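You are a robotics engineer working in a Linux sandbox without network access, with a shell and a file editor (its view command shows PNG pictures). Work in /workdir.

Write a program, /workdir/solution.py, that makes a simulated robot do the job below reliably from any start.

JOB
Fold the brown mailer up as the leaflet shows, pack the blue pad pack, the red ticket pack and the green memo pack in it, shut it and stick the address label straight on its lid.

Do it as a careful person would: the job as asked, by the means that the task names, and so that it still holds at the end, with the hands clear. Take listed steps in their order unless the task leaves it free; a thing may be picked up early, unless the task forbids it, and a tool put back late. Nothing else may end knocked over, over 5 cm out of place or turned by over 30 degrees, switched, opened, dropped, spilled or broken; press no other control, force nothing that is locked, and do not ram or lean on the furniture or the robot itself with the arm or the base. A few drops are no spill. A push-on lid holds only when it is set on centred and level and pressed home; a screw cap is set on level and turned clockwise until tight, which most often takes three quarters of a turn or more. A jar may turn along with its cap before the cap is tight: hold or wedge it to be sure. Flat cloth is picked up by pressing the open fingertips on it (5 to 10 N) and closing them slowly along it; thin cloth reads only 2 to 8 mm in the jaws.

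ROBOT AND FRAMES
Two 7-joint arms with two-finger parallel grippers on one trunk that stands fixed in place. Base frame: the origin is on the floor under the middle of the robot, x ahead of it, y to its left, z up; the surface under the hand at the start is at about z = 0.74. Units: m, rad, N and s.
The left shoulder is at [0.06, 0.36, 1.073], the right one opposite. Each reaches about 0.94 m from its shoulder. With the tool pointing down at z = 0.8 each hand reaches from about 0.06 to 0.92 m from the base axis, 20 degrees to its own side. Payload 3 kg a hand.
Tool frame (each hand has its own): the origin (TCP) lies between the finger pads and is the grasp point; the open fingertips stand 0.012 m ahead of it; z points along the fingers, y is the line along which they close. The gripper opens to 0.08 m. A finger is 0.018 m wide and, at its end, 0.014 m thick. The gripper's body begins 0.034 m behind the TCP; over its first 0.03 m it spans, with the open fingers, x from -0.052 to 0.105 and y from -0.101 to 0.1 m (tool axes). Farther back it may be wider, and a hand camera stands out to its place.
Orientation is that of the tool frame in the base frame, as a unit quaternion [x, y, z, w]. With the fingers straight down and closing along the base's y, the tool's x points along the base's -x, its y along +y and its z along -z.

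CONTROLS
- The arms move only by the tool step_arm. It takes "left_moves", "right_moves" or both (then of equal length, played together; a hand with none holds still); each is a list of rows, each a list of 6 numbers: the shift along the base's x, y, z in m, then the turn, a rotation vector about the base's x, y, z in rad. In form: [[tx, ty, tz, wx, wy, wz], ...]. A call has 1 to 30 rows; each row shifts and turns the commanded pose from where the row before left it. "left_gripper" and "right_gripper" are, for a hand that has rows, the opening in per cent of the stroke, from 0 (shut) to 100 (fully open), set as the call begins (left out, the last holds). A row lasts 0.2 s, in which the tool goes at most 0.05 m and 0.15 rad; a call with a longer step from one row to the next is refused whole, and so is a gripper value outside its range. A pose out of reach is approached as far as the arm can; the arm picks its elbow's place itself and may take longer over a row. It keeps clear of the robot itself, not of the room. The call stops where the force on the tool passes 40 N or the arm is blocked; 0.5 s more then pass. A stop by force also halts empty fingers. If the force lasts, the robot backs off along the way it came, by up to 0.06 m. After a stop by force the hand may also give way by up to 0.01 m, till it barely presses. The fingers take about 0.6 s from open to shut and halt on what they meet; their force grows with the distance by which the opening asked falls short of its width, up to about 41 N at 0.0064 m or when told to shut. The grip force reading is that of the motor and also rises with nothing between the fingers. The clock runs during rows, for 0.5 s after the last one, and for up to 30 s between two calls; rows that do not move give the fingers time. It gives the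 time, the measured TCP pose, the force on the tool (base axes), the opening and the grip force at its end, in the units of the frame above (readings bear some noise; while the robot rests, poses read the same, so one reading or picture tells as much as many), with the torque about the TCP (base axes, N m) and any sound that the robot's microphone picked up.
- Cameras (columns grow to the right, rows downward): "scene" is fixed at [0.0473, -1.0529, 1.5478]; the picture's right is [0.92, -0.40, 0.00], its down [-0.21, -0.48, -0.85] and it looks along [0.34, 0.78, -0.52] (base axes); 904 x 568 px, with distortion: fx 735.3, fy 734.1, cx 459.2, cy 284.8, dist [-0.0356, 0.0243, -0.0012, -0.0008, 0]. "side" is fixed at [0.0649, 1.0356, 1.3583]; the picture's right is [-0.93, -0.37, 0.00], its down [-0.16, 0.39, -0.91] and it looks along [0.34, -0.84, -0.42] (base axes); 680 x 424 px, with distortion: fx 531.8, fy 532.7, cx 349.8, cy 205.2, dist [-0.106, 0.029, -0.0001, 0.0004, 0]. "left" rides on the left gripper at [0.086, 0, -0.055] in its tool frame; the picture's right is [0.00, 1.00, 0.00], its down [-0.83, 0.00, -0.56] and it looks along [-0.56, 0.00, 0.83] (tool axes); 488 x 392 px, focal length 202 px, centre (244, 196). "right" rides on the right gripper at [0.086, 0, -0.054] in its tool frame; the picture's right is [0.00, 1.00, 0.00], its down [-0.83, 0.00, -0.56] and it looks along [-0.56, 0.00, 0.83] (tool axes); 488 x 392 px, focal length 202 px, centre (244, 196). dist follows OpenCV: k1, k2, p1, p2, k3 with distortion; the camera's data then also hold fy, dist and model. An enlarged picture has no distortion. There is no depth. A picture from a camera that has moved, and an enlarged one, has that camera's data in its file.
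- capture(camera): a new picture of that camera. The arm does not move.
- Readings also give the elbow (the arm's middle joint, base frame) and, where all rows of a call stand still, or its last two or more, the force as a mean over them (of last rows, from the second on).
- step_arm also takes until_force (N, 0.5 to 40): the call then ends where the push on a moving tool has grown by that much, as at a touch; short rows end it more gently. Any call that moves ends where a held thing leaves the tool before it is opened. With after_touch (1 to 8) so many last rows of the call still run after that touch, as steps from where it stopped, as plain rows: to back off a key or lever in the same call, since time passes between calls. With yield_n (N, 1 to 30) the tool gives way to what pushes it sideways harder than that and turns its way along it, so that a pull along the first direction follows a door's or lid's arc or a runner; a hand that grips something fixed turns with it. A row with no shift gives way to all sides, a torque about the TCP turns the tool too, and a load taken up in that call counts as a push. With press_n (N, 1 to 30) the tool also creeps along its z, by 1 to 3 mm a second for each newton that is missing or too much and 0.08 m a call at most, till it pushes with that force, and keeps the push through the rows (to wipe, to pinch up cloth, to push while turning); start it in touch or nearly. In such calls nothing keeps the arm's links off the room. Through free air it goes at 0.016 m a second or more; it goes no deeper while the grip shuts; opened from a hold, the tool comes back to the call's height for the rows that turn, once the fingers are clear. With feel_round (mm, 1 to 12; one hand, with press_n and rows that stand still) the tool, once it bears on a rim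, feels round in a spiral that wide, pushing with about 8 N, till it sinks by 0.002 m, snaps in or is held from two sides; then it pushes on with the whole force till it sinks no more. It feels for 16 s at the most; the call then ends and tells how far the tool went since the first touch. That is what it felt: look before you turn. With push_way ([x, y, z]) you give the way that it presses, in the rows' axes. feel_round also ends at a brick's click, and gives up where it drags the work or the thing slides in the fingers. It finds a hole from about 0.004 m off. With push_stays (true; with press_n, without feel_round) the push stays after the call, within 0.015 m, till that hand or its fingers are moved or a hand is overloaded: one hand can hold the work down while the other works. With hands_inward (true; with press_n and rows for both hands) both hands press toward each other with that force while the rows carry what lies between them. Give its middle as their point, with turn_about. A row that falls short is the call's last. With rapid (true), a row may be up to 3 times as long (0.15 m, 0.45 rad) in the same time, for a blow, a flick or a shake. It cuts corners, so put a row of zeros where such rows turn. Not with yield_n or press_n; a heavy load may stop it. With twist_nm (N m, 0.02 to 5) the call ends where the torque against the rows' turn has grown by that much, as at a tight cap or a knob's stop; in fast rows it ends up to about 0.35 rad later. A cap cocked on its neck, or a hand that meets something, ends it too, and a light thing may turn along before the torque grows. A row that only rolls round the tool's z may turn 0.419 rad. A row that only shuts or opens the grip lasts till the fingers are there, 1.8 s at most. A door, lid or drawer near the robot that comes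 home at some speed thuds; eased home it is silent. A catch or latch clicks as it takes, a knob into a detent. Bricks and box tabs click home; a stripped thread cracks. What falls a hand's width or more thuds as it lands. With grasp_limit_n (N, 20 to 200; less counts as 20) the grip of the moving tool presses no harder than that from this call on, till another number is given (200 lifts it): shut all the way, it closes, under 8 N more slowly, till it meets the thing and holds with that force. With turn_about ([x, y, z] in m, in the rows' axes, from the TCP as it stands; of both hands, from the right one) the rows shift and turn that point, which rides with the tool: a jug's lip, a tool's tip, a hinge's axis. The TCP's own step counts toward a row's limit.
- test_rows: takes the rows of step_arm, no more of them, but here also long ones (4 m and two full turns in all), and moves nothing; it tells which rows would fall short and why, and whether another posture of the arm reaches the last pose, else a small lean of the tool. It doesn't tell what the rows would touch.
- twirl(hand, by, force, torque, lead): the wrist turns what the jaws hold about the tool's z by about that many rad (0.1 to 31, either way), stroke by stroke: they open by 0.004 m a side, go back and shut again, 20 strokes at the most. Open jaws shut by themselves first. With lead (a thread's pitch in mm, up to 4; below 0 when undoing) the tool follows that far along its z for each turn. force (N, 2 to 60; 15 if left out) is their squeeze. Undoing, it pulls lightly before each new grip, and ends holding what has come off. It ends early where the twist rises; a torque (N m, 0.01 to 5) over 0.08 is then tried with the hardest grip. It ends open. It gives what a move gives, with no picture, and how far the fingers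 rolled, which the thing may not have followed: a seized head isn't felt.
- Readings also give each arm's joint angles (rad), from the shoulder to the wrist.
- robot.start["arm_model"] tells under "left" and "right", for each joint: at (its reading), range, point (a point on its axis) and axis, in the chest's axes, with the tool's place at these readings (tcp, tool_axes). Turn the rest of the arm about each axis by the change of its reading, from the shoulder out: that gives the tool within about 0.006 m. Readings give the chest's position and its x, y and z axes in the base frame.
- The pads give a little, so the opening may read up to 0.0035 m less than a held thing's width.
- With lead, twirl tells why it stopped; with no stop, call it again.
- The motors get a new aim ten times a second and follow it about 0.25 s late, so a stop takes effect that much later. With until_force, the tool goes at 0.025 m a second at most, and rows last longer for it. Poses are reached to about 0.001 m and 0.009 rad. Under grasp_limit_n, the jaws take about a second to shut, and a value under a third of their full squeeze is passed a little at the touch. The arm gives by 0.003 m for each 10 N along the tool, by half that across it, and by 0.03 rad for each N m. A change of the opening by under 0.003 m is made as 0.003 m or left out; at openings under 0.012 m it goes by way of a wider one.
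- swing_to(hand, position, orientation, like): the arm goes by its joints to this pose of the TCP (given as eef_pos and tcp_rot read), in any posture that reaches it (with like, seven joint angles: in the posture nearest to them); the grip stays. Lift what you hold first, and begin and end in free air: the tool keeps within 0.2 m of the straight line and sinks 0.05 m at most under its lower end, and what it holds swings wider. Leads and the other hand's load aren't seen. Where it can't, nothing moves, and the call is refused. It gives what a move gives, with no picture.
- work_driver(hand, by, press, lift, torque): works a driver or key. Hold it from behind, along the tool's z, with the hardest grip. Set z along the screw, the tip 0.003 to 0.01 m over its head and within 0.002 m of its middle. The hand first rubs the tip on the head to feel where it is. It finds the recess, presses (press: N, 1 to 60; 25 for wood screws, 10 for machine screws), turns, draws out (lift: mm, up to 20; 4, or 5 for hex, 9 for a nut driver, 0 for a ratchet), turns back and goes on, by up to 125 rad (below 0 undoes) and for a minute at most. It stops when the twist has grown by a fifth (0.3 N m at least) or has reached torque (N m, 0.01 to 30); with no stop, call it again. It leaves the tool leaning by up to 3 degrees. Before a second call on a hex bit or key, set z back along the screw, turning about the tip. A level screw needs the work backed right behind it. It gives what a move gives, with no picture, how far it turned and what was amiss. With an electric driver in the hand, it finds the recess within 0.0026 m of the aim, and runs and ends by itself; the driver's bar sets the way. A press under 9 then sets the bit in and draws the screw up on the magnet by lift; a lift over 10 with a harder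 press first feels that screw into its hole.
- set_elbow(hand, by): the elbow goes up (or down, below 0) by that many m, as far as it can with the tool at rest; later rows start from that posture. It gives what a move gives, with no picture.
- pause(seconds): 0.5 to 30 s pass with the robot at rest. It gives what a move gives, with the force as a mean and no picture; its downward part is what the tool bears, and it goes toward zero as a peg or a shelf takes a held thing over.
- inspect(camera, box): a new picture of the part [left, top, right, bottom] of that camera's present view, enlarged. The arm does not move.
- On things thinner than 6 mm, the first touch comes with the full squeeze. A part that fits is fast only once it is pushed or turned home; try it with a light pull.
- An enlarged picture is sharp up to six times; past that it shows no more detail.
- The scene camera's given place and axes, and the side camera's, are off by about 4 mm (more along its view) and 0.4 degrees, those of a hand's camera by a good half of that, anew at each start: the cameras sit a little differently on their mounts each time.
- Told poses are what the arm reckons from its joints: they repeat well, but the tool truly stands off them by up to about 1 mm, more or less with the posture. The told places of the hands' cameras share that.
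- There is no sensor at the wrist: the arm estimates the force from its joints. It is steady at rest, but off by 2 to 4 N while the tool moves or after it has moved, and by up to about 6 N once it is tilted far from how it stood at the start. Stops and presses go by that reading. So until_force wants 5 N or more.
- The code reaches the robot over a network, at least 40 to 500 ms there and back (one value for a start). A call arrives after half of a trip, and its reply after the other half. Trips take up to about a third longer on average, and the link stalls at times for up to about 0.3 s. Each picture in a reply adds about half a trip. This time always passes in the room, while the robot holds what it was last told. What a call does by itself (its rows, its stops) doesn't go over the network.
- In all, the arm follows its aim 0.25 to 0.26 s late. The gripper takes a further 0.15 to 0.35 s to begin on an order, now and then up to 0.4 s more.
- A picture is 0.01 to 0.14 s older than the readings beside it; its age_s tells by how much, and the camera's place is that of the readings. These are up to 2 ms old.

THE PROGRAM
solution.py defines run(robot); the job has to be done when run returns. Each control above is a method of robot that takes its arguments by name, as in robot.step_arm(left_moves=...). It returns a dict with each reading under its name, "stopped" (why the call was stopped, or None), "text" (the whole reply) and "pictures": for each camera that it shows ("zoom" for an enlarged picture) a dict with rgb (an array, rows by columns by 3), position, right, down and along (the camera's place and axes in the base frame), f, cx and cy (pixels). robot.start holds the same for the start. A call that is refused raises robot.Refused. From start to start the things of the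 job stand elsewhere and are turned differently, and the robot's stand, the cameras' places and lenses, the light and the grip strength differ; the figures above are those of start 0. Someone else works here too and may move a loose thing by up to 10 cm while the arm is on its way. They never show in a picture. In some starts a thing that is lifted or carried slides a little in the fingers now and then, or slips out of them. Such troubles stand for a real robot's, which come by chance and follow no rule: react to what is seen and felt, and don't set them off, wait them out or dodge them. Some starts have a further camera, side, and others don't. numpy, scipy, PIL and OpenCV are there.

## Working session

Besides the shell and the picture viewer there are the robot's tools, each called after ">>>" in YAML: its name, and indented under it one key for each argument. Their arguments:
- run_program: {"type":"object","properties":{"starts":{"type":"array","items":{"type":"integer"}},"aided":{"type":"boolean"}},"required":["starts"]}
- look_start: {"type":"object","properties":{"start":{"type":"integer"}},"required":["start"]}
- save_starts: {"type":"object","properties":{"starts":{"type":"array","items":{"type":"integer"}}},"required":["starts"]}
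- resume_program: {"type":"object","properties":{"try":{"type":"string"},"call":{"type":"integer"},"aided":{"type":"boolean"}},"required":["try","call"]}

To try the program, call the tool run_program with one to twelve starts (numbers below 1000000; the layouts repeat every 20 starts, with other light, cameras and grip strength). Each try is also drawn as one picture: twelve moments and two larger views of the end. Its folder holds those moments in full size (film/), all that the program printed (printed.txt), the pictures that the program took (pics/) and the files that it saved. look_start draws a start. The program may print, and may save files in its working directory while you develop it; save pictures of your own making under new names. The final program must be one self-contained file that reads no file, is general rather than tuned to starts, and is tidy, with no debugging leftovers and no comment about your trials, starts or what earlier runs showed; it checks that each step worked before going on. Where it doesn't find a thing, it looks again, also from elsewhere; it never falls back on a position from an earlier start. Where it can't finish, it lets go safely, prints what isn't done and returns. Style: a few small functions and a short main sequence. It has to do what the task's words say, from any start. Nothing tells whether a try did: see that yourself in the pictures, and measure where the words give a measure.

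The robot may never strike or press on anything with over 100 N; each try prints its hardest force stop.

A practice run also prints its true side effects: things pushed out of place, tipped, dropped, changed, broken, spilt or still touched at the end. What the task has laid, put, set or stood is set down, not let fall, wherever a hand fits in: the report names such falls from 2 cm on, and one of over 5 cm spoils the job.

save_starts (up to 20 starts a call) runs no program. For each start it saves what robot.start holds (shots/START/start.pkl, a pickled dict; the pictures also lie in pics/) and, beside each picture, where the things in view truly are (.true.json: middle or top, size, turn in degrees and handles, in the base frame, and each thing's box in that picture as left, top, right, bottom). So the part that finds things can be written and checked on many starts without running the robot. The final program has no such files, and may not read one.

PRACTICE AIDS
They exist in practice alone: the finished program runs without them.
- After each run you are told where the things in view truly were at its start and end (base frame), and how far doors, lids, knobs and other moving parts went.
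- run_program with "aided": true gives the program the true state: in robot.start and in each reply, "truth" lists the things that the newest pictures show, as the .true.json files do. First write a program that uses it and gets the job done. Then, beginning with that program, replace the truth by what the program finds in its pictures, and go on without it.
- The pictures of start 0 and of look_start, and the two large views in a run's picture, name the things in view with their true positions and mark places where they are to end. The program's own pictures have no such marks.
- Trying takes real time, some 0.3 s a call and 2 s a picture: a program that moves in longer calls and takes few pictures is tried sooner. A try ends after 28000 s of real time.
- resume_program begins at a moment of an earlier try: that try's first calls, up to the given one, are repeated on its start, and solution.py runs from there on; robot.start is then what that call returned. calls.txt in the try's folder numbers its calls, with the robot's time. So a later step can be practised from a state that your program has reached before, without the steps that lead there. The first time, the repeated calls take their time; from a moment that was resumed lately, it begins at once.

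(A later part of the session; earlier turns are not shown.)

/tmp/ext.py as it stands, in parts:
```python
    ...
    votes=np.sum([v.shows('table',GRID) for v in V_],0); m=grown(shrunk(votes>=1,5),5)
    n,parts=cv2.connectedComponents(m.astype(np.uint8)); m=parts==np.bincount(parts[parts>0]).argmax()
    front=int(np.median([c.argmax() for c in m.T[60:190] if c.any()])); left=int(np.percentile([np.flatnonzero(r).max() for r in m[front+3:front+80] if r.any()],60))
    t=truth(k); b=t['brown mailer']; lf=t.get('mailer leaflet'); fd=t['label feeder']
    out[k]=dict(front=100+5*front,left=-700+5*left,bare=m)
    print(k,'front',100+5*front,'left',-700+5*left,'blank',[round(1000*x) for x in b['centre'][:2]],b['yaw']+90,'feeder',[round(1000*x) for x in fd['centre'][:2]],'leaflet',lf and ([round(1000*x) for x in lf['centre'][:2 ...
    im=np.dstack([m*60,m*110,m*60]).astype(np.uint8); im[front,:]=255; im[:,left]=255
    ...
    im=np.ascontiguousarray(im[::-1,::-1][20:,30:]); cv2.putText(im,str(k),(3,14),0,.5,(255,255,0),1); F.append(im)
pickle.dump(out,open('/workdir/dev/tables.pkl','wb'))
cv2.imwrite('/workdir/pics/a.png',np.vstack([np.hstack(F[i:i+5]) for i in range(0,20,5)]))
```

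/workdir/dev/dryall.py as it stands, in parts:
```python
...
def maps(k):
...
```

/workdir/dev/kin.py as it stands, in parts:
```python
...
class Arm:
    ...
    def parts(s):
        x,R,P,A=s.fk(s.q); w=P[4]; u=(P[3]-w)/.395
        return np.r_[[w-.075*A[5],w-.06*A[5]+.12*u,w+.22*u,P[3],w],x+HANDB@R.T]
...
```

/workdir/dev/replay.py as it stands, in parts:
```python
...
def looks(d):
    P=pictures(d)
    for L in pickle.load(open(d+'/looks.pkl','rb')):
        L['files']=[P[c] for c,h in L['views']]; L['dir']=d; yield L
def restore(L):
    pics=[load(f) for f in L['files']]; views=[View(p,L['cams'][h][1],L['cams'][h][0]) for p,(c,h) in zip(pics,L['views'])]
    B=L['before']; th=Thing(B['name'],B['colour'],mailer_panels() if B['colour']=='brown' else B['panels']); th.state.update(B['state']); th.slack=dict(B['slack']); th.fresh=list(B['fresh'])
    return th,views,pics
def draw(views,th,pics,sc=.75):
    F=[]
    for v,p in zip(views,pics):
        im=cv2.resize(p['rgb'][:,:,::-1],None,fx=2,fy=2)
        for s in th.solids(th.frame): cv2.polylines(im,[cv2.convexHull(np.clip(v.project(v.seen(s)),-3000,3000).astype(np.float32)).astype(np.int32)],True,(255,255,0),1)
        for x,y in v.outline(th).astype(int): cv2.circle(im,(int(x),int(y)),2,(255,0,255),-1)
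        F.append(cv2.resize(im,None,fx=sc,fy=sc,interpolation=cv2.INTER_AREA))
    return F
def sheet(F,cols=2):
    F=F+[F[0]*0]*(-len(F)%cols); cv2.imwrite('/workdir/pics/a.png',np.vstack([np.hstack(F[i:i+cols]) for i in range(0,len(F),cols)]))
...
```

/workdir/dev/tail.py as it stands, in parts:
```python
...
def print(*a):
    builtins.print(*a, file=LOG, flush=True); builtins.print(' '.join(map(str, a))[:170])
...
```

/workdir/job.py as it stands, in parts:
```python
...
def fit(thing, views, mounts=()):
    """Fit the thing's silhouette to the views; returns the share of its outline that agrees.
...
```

View /workdir/pics/a.png

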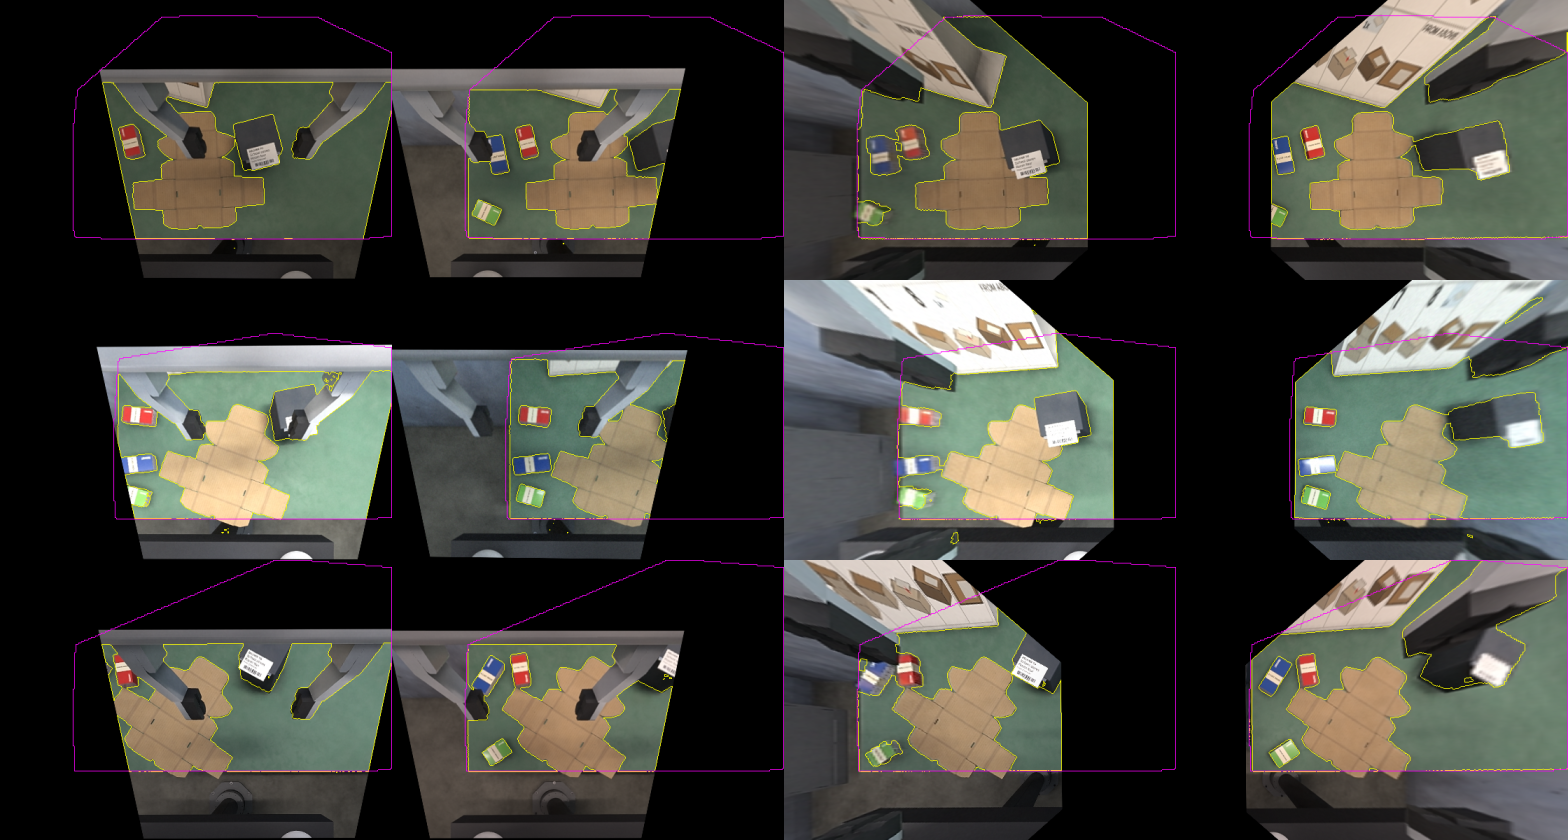

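```bash
cd /workdir && export OMP_NUM_THREADS=1 OPENBLAS_NUM_THREADS=1 && python - <<'E'
s=open('/tmp/ext.py').read()
s=s.replace("fd=t['label feeder']","fd=t['address label']").replace("m=parts==np.bincount(parts[parts>0]).argmax()","m=(parts>0)&(np.bincount(parts.ravel())[parts]>300)")
s=s.replace("front=int(np.median([c.argmax() for c in m.T[60:190] if c.any()]))","front=int(np.percentile([c.argmax() for c in m.T[40:210] if c.any()],15))")
s=s.replace("    print(k,'front'","    0 and print(k,'front'").replace("pickle.dump(out","print({k:(v['front'],v['left']) for k,v in out.items()})\npickle.dump(out")
open('/tmp/ext.py','w').write(s)
E
python /tmp/ext.py
```

```text
{0: (250, 275), 1: (245, 425), 2: (335, 330), 3: (240, 385), 4: (350, 435), 5: (295, 485), 6: (230, 480), 7: (345, 285), 8: (240, 355), 9: (340, 430), 10: (395, 335), 11: (340, 385), 12: (345, 335), 13: (300, 285), 14: (300, 430), 15: (345, 330), 16: (295, 480), 17: (245, 330), 18: (295, 335), 19: (345, 480)}
```

View /workdir/pics/a.png

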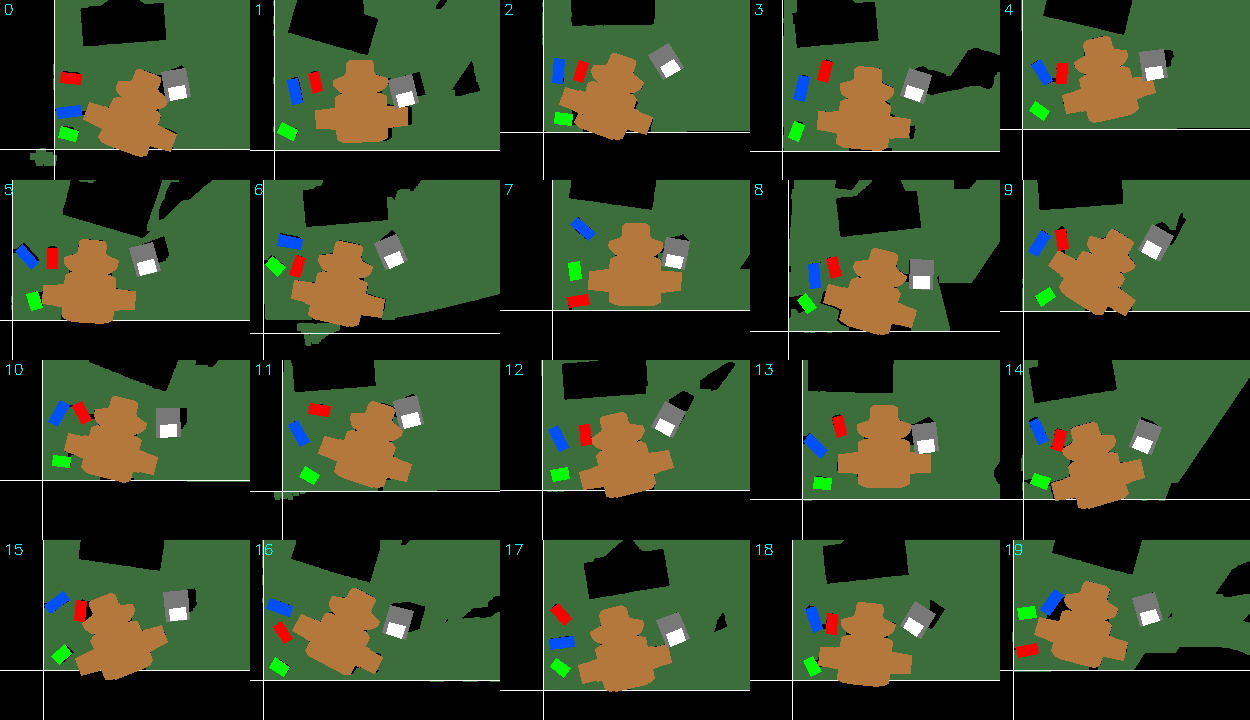

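```bash
cd /workdir && export OMP_NUM_THREADS=1 OPENBLAS_NUM_THREADS=1
cat > /tmp/g.py <<'E'
import sys,glob; sys.path[:0]=['/workdir','/workdir/dev']
from job import *; from replay import *
F=[]
for r,n,c in (('079_start29',439,'green'),('079_start20',45,'green')):
    L=[L for L in looks('/workdir/runs/'+r) if L['n']==n and L['before']['colour']==c][0]; th,views,pics=restore(L); v=views[1]; q=fit(th,[v]); print(q,th.place)
    F+=draw([v],th,[pics[1]],.4)+[cv2.resize(np.dstack([v.masks['table']*90,v.masks[c]*255,v.masks['brown']*200]).astype(np.uint8),None,fx=.4,fy=.4)]
sheet(F,4)
E
python /tmp/g.py
```

```text
0.5035128805620609 [492.5 384.8   1.1]
0.8031914893617021 [332.6 219.2  75.2]
```

View /workdir/pics/a.png

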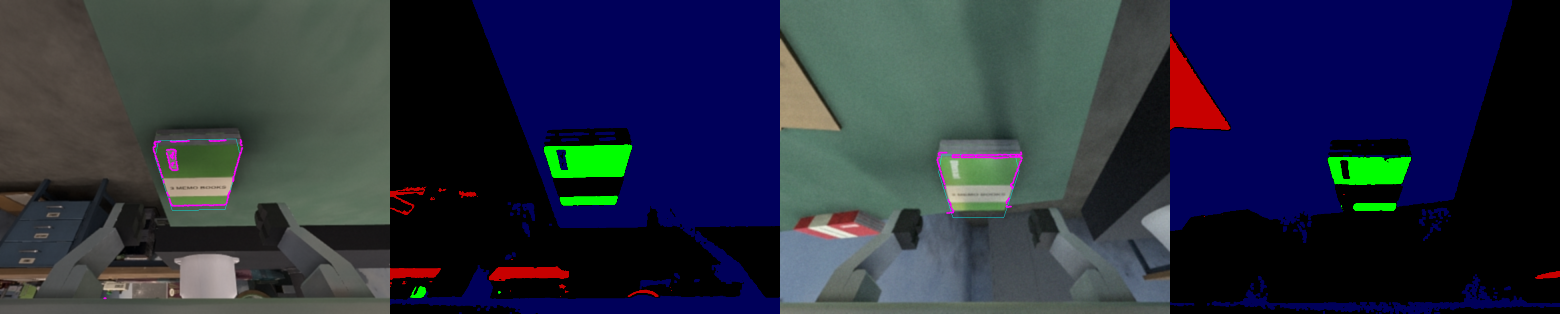

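```bash
cd /workdir; wc -l src/*.py dev/*.py; ls runs | tail -5
```

```text
   433 src/a.py
   262 src/b.py
   659 src/c.py
   301 src/d.py
    36 dev/arms.py
    88 dev/batch.py
    15 dev/build.py
    30 dev/chart.py
    25 dev/chart2.py
    11 dev/dry.py
    55 dev/dry2.py
    45 dev/dryall.py
    20 dev/dryone.py
     9 dev/e.py
     8 dev/e1.py
     6 dev/e2.py
    18 dev/e3.py
    13 dev/e4.py
     5 dev/e5.py
     6 dev/e6.py
    32 dev/e_roll1.py
    27 dev/e_roll2.py
    76 dev/kin.py
    18 dev/layouts.py
   170 dev/lib.py
    17 dev/maps.py
    29 dev/meet.py
    20 dev/meet2.py
     5 dev/mos.py
    12 dev/over.py
    16 dev/relook.py
    38 dev/replay.py
    21 dev/scan.py
   173 dev/sim.py
   291 dev/steps.py
     3 dev/sub.py
   112 dev/tail.py
    22 dev/tools.py
    33 dev/vt.py
  3160 total
078_start4
079_start1
079_start20
079_start29
079_start37
```

```bash
cd /workdir; cat src/a.py
```

```text
"""Fold a mailer up, pack it, shut it and label it.

Lengths are in mm and angles in degrees, and heights count from the table top.
Poses are 4x4 matrices. Each thing has its own axes U, V and H (up); the
mailer's U points from its front wall to its lid, and its V to the left.
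"""
from copy import copy

import cv2
import numpy as np
from scipy.spatial.distance import cdist
from scipy.spatial.transform import Rotation

U, V, H = np.eye(3)
TABLE = 740 * H


class Trouble(Exception):
    """A step did not go as it should."""


# ---------------------------------------------------------------- geometry

def unit(vector):
    return vector / np.linalg.norm(vector)


def arc(first, second, angle):
    """The direction that lies at `angle` from `first` toward `second`."""
    return first * np.cos(np.radians(angle)) + second * np.sin(np.radians(angle))


def rigid(origin=(0, 0, 0), turn=(0, 0, 0)):
    pose = np.eye(4)
    pose[:3, :3] = cv2.Rodrigues(np.radians(turn, dtype=float))[0]
    pose[:3, 3] = origin
    return pose


def about(point, turn):
    """The rotation by the vector `turn` about `point`."""
    return rigid(point, turn) @ rigid(np.negative(point))


def placed(pose, points):
    return points @ pose[:3, :3].T + pose[:3, 3]


def turned(vector, turn):
    return placed(rigid(turn=turn), vector)


def lean(toward, angle):
    """The direction of fingers that point down while the hand leans `toward` by `angle`."""
    return -arc(H, toward, angle)


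def tool(point, z, x, at=(0, 0, 12)):
    """The tool pose with axes z and x that has the tool's point `at` on `point`."""
    x = unit(x - z * (x @ z))
    pose = rigid(point)
    pose[:3, :3] = np.c_[x, np.cross(z, x), z]
    return pose @ rigid(np.negative(at))


def twist(start, end):
    """The shift and the turn that lead from one pose to another."""
    turn = Rotation.from_matrix(end[:3, :3] @ start[:3, :3].T).as_rotvec(degrees=True)
    return end[:3, 3] - start[:3, 3], turn


def moved(pose, shift=(0, 0, 0), turn=(0, 0, 0)):
    return rigid(shift) @ about(pose[:3, 3], turn) @ pose


def steps_between(start, end, step, turn_step):
    shift, turn = twist(start, end)
    count = int(max(np.linalg.norm(shift) / step, np.linalg.norm(turn) / turn_step)) + 1
    return count, shift / count, turn / count


def traced(path):
    """Closely spaced poses along a path."""
    poses = []
    for start, end in zip(path, path[1:]):
        count, shift, turn = steps_between(start, end, 15, 3)
        poses += [moved(start, k * shift, k * turn) for k in range(1, count + 1)]
    return poses


def oblong(u0, u1, v0, v1):
    return [(u0, v0), (u1, v0), (u1, v1), (u0, v1)]


def prism(outline, bottom, top):
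    return np.array([(u, v, h) for h in (bottom, top) for u, v in outline], float)


# ------------------------------------------------------------------ things

CARD = 3.0
MID = CARD / 2
BASE_U, BASE_V = 51.6, 83.2
WALL, WALL_TOP, LID = 71.0, 6.7, 99.9
EAR_V, WING_V = 80.0, 72.0
RIM = 74.0
PACK_HEIGHT, PACK_GRIP, PACK_END = 16.0, 8.0, 25.0
LOWEST_TIP = 38.0
LABEL_HEIGHT = 75.5
FRONT_CREASE = -BASE_U * U + MID * H
BACK_CREASE = BASE_U * U + MID * H
LABEL_CORNER = -23 * U - 17 * V
HOVER = 6.7 * V + 48 * H
FEEDER = prism(oblong(-30, 113, -59, 59), -LABEL_HEIGHT, 0)


def mailer_panels():
    """name: (parent, point on the crease, axis of the crease, corners) of the flat blank."""
    tuck_half = [(222.4, 67.5), (266.5, 67.5), (276.5, 64.8), (283.8, 57.5), (286.5, 47.5)]
    ear = [(55.2, 80), (55.2, 127), (104.3, 127), (119, 101), (119.6, 80)]
    wing = [(125, 72), (127, 88), (134, 105), (149, 123), (169, 133.5), (194, 133.5), (215, 72)]
    panels = {
        'base': (None, U, U, oblong(-BASE_U, BASE_U, -BASE_V, BASE_V)),
        'front': ('base', -BASE_U * U, V, oblong(-122.4, -BASE_U, -80, 80)),
        'back': ('base', BASE_U * U, -V, oblong(BASE_U, 122.5, -80, 80)),
        'lid': ('back', 122.5 * U, -V, oblong(122.5, 222.4, -72, 72)),
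        'tuck': ('lid', 222.4 * U, -V, tuck_half + [(u, -v) for u, v in tuck_half]),
    }
    for side, sign in (('left', 1), ('right', -1)):
        for name, parent, crease, outline in (
                ('front ear', 'front', EAR_V, [(-u, v) for u, v in ear]),
                ('back ear', 'back', EAR_V, ear),
                ('wing', 'lid', WING_V, wing),
                ('outer', 'base', BASE_V, oblong(-53, 53, BASE_V, 154.3)),
                ('top', f'{side} outer', 154.3, oblong(-49, 49, 154.3, 161)),
                ('inner', f'{side} top', 161, [(-49, 161), (49, 161), (45, 230), (-45, 230)])):
            panels[f'{side} {name}'] = (parent, sign * crease * V, sign * U,
                                        [(u, sign * v) for u, v in outline])
    return {name: (parent, crease + MID * H, axis, prism(outline, 0, CARD))
            for name, (parent, crease, axis, outline) in panels.items()}


LABEL_PANELS = {'slope': (None, LABEL_CORNER, -U, prism(oblong(-30, 30, -40, 40), 0, 0.2))}


class Thing:
    """A thing of one colour, made of convex panels that may hinge on each other.

    `state` holds its place, its pitch about the back crease and each panel's fold;
    `slack` tells how far these may drift between two looks.
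    """

    def __init__(self, name, colour, panels):
        self.name, self.colour, self.panels = name, colour, panels
        self.state = dict.fromkeys(['x', 'y', 'z', 'yaw', 'pitch', *panels], 0.0)
        self.slack = {'x': 10, 'y': 10, 'yaw': 5}
        self.fresh = []

    @property
    def frame(self):
        state = self.state
        return (rigid((state['x'], state['y'], state['z']), state['yaw'] * H)
                @ about(BASE_U * U, state['pitch'] * V))

    @property
    def place(self):
        return np.array([self.state[key] for key in ('x', 'y', 'yaw')])

    def put(self, frame):
        """Take the thing to lie flat in this frame."""
        self.state.update(zip('xyz', frame[:3, 3]), yaw=np.degrees(np.arctan2(frame[1, 0], frame[0, 0])))

    def expect(self, fold, angle):
        """Note a fold that is being made, for the next look to measure."""
        self.state[fold], self.slack[fold] = angle, 3
        self.fresh = [*self.fresh, fold]

    def fix(self, fold, angle):
        self.state[fold] = angle
        self.slack.pop(fold, None)

    def tool(self, *where):
        return self.frame @ tool(*where)

    def solids(self, frame):
        poses, solids = {None: frame}, []
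        for name, (parent, crease, axis, corners) in self.panels.items():
            fold = self.state[name]
            poses[name] = poses[parent] @ about(crease, fold * axis) if fold else poses[parent]
            solids.append(placed(poses[name], corners))
        return solids


class Pack(Thing):
    def __init__(self, name, colour, length, width):
        corners = prism(oblong(-length / 2, length / 2, -width / 2, width / 2), 0, PACK_HEIGHT)
        super().__init__(name, colour, {'pack': (None, U, U, corners)})
        self.length, self.width = length, width


# ------------------------------------------------------------------ vision

ZOOM = 2
FARTHEST = 680


def log_colours(rgb):
    image = cv2.resize(rgb, None, fx=ZOOM, fy=ZOOM, interpolation=cv2.INTER_CUBIC)
    return np.log(cv2.GaussianBlur(image.astype(np.float32), (0, 0), 1.2) + 4)


def table_colour(rgb):
    logs = log_colours(rgb)
    red, blue = logs[..., 0] - logs[..., 1], logs[..., 2] - logs[..., 1]
    return np.median(logs[(red < -0.08) & (blue < 0) & (blue > -0.4)], axis=0)


def grown(mask, size):
    return cv2.dilate(mask.astype(np.uint8), np.ones((size, size), np.uint8)) > 0


def shrunk(mask, size):
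    return ~grown(~mask, size)


class View:
    """A picture, sorted into colours by how they differ from the table's.

    `mount` is the camera's error on its mount: three shifts and three turns.
    """

    def __init__(self, picture, table, mount):
        self.eye = 1000 * np.array(picture['position']) - TABLE
        self.axes = np.array([picture[axis] for axis in ('right', 'down', 'along')])
        self.focus = ZOOM * picture['f']
        self.centre = ZOOM * np.array([picture['cx'], picture['cy']]) - 0.5
        self.mount = mount
        logs = log_colours(picture['rgb']) - table
        light = logs[..., 1]
        red, blue = logs[..., 0] - light, logs[..., 2] - light
        grey = np.hypot(red - 0.22, blue - 0.18) < 0.15
        like_table = (np.hypot(red, blue) < 0.2) & (blue < 0.12)
        glare = light > max(np.median(np.r_[light[like_table], 0]), 0) + 0.33
        self.masks = {
            'table': grown(shrunk(like_table & ~glare, 5), 5),
            'brown': np.hypot(red - 0.43, blue + 0.14) < 0.12,
            'blue': blue > 0.33,
            'red': (red > 0.65) & (blue > -0.1),
            'green': (blue < np.where(glare, 0.03, -0.25)) & (red < 0.1),
            'white': shrunk(grown(grey & (light > 0.25), 9), 9),
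            'dark': grey & (light < 0.1),
        }

    def seen(self, points):
        """The points in the camera's axes."""
        return ((points - self.eye) @ self.axes.T - self.mount[:3]) @ rigid(turn=self.mount[3:])[:3, :3]

    def project(self, seen):
        return self.centre + self.focus * seen[..., :2] / np.maximum(seen[..., 2:], 5)

    def shows(self, colour, points):
        mask = np.pad(self.masks[colour], 1)
        pixels = np.clip(self.project(self.seen(points)) + 1.5, 0, np.array(mask.shape[::-1]) - 1).astype(int)
        return mask[pixels[..., 1], pixels[..., 0]]

    def outline(self, thing):
        """Pixels, in the thing's neighbourhood, where its colour borders on a background that hides nothing."""
        inside, outside = self.masks[thing.colour], self.masks['table']
        if thing.colour == 'white':
            outside = grown(outside | self.masks['dark'] | self.masks['brown'], 5) & ~inside
        near = grown(inside, {'white': 1, 'brown': 7}.get(thing.colour, 25))
        pixels = np.argwhere(~outside & grown(outside, 3) & near)[:, ::-1].astype(float)
        pixels = pixels[self.beyond(pixels, thing.solids(thing.frame)) < 150]
        return pixels[::len(pixels) // 700 + 1]

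    def beyond(self, pixels, solids):
        """How far each pixel lies outside the solids' silhouette, in pixels or, close up, in 0.6 mm."""
        distances = []
        for solid in map(self.seen, solids):
            corners = self.project(solid)
            hull = cv2.convexHull(corners.astype(np.float32), returnPoints=False)[:, 0]
            corners, play = corners[hull], np.hypot(1, 0.6 * self.focus / np.maximum(solid[hull, 2:], 30))
            normals = (np.roll(corners, -1, axis=0) - corners) @ [[0, -1], [1, 0]]
            normals /= (np.linalg.norm(normals, axis=1, keepdims=True) + 1e-9) * (play + np.roll(play, -1)) / 2
            distances.append((normals @ pixels.T - (normals * corners).sum(1)[:, None]).max(0))
        return np.min(distances, axis=0)


def probes(solids):
    """Points spread through the solids."""
    points = np.concatenate([solid.mean(0) + share * (solid - solid.mean(0))
                             for solid in solids for share in (0.85, 0.55, 0.2)])
    return points[::2 * (len(points) // 120) + 1]


def search(thing, views, places):
    """Put the thing at the one of the places that best matches the views."""
    marks = [(thing.colour, probes(thing.solids(np.eye(4))))]
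    if thing.colour == 'white':
        marks.append(('dark', prism(oblong(45, 100, -45, 45), -15, 0)))
    yaws = np.arange(-90, 90, 7.5)
    scores = np.zeros((len(yaws), len(places)))
    for score, yaw in zip(scores, yaws):
        for colour, points in marks:
            points = places[:, None] + turned(points, yaw * H) + thing.state['z'] * H
            for view in views:
                score += view.shows(colour, points).mean(1) - view.shows('table', points).mean(1)
    turn, place = np.unravel_index(scores.argmax(), scores.shape)
    thing.state.update(x=places[place, 0], y=places[place, 1], yaw=yaws[turn])


def settle(misfit, knobs):
    """Robust least squares over knobs (container, key, expected spread)."""
    start = np.array([values[key] for values, key, _ in knobs], float)
    spreads = np.array([spread for _, _, spread in knobs])

    def misfit_at(change):
        for (values, key, _), value in zip(knobs, start + change * spreads):
            values[key] = value
        return misfit()

    change, nudges = np.zeros(len(knobs)), np.eye(len(knobs))
    for scale in (16, 16, 8, 8, 4, 4, 3, 2, 2, 2):
        errors = misfit_at(change)
        slopes = np.array([misfit_at(change + 1e-3 * nudge) - errors for nudge in nudges]) / 1e-3
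        weighted = slopes * (scale / (scale ** 2 + errors ** 2)) ** 2
        change -= np.linalg.solve(weighted @ slopes.T + nudges, weighted @ errors + change)
    return misfit_at(change)


def fit(thing, views, mounts=()):
    """Fit the thing's silhouette to the views; returns the share of its outline that agrees.

    Fresh folds may lie anywhere; where the views can't tell, they stay as expected.
    """
    outlines = [view.outline(thing) for view in views]
    blur = [0.0]

    def misfit():
        solids = thing.solids(thing.frame)
        return np.concatenate([view.beyond(pixels, solids) - blur[0]
                               for view, pixels in zip(views, outlines)])

    def cost(fold, angle, expected):
        thing.state[fold] = angle
        return np.minimum(np.abs(misfit()) / 10, 1).sum() + abs(angle - expected) / 8

    for fold in thing.fresh:
        expected = thing.state[fold]
        thing.state[fold] = min(expected + np.arange(-100, 101, 10),
                                key=lambda angle: cost(fold, angle, expected))
    spreads = {**thing.slack, **dict.fromkeys(thing.fresh, 12)}
    knobs = [(thing.state, key, spread) for key, spread in spreads.items()] + [(blur, 0, 0.3)]
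    knobs += [(mount, i, 2.5 if i < 3 else 0.3) for mount in mounts for i in range(6)]
    errors = np.abs(settle(misfit, knobs))
    return (errors < 3).sum() / max((errors < 25).sum(), 60)


def showing(thing, views):
    """How much of the thing shows its colour, less what shows bare table, in the best view."""
    points = probes(thing.solids(thing.frame))
    return max(view.shows(thing.colour, points).mean() - view.shows('table', points).mean() for view in views)


# ------------------------------------------------------- room on the table

CELL = 5
GRID = np.moveaxis(np.mgrid[100:1100:CELL, -700:700:CELL, :1][..., 0], 0, -1)
TALL = 140


def cells(points):
    index = np.rint((points[..., :2] - GRID[0, 0, :2]) / CELL).astype(int)
    return np.clip(index[..., 0], 0, GRID.shape[0] - 1), np.clip(index[..., 1], 0, GRID.shape[1] - 1)


def footprint(solids):
    mask = np.zeros(GRID.shape[:2], np.uint8)
    for solid in solids:
        cv2.fillConvexPoly(mask, cv2.convexHull(np.column_stack(cells(solid)[::-1]).astype(np.int32)), 1)
    return mask > 0


def distances_to(mask):
    """Each cell's distance from the mask, below zero within it."""
    outside, inside = (cv2.distanceTransform(part.astype(np.uint8), cv2.DIST_L2, 5) for part in (~mask, mask))
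    return CELL * np.clip(outside - inside, -100, 100)


def bare_table(views):
    seen = np.any([view.shows('table', GRID) for view in views], axis=0)
    count, parts = cv2.connectedComponents(grown(shrunk(seen, 3), 3).astype(np.uint8))
    sizes = np.bincount(parts.ravel(), minlength=2)
    return (parts > 0) & (sizes[parts] > 300)


def thinned(balls):
    """One ball (x, y, z, radius) for each small cube of space."""
    return balls[np.unique(np.rint(balls / 12), axis=0, return_index=True)[1]]


def filled(solids):
    """Balls of no size all through the solids."""
    points = np.concatenate([(solid + share * (solid[:, None] - solid)).reshape(-1, 3)
                             for solid in solids for share in (0, 0.2, 0.4)])
    return thinned(np.c_[points, np.zeros(len(points))])


def spread_over(places, points):
    """A thing's points for each of the places (x, y, yaw)."""
    spots = (places[:, :1] + 1j * places[:, 1:2]
             + (points[:, 0] + 1j * points[:, 1]) * np.exp(1j * np.radians(places[:, 2:])))
    return np.stack(np.broadcast_arrays(spots.real, spots.imag, points[:, 2]), -1)


def below(balls, top):
    return thinned(balls[balls[:, 2] - balls[:, 3] < top] * (1, 1, 0, 1))


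def lack(mask, balls, top, places, wanted):
    """For each place, how much the balls that reach below `top` lack of the wanted distance from the mask."""
    balls = below(balls, top)
    found = distances_to(mask)[cells(spread_over(places, balls))] - balls[:, 3]
    return wanted - found.min(1, initial=wanted)


def covered(balls, top, places):
    """The cells under the balls that reach below `top`, at any of the places."""
    balls, mask = below(balls, top), np.zeros(GRID.shape[:2], np.uint8)
    for points in spread_over(places, balls):
        for row, column, radius in zip(*cells(points), balls[:, 3]):
            cv2.circle(mask, (int(column), int(row)), round(radius / CELL), 1, -1)
    return shrunk(grown(mask, 7), 7)
```

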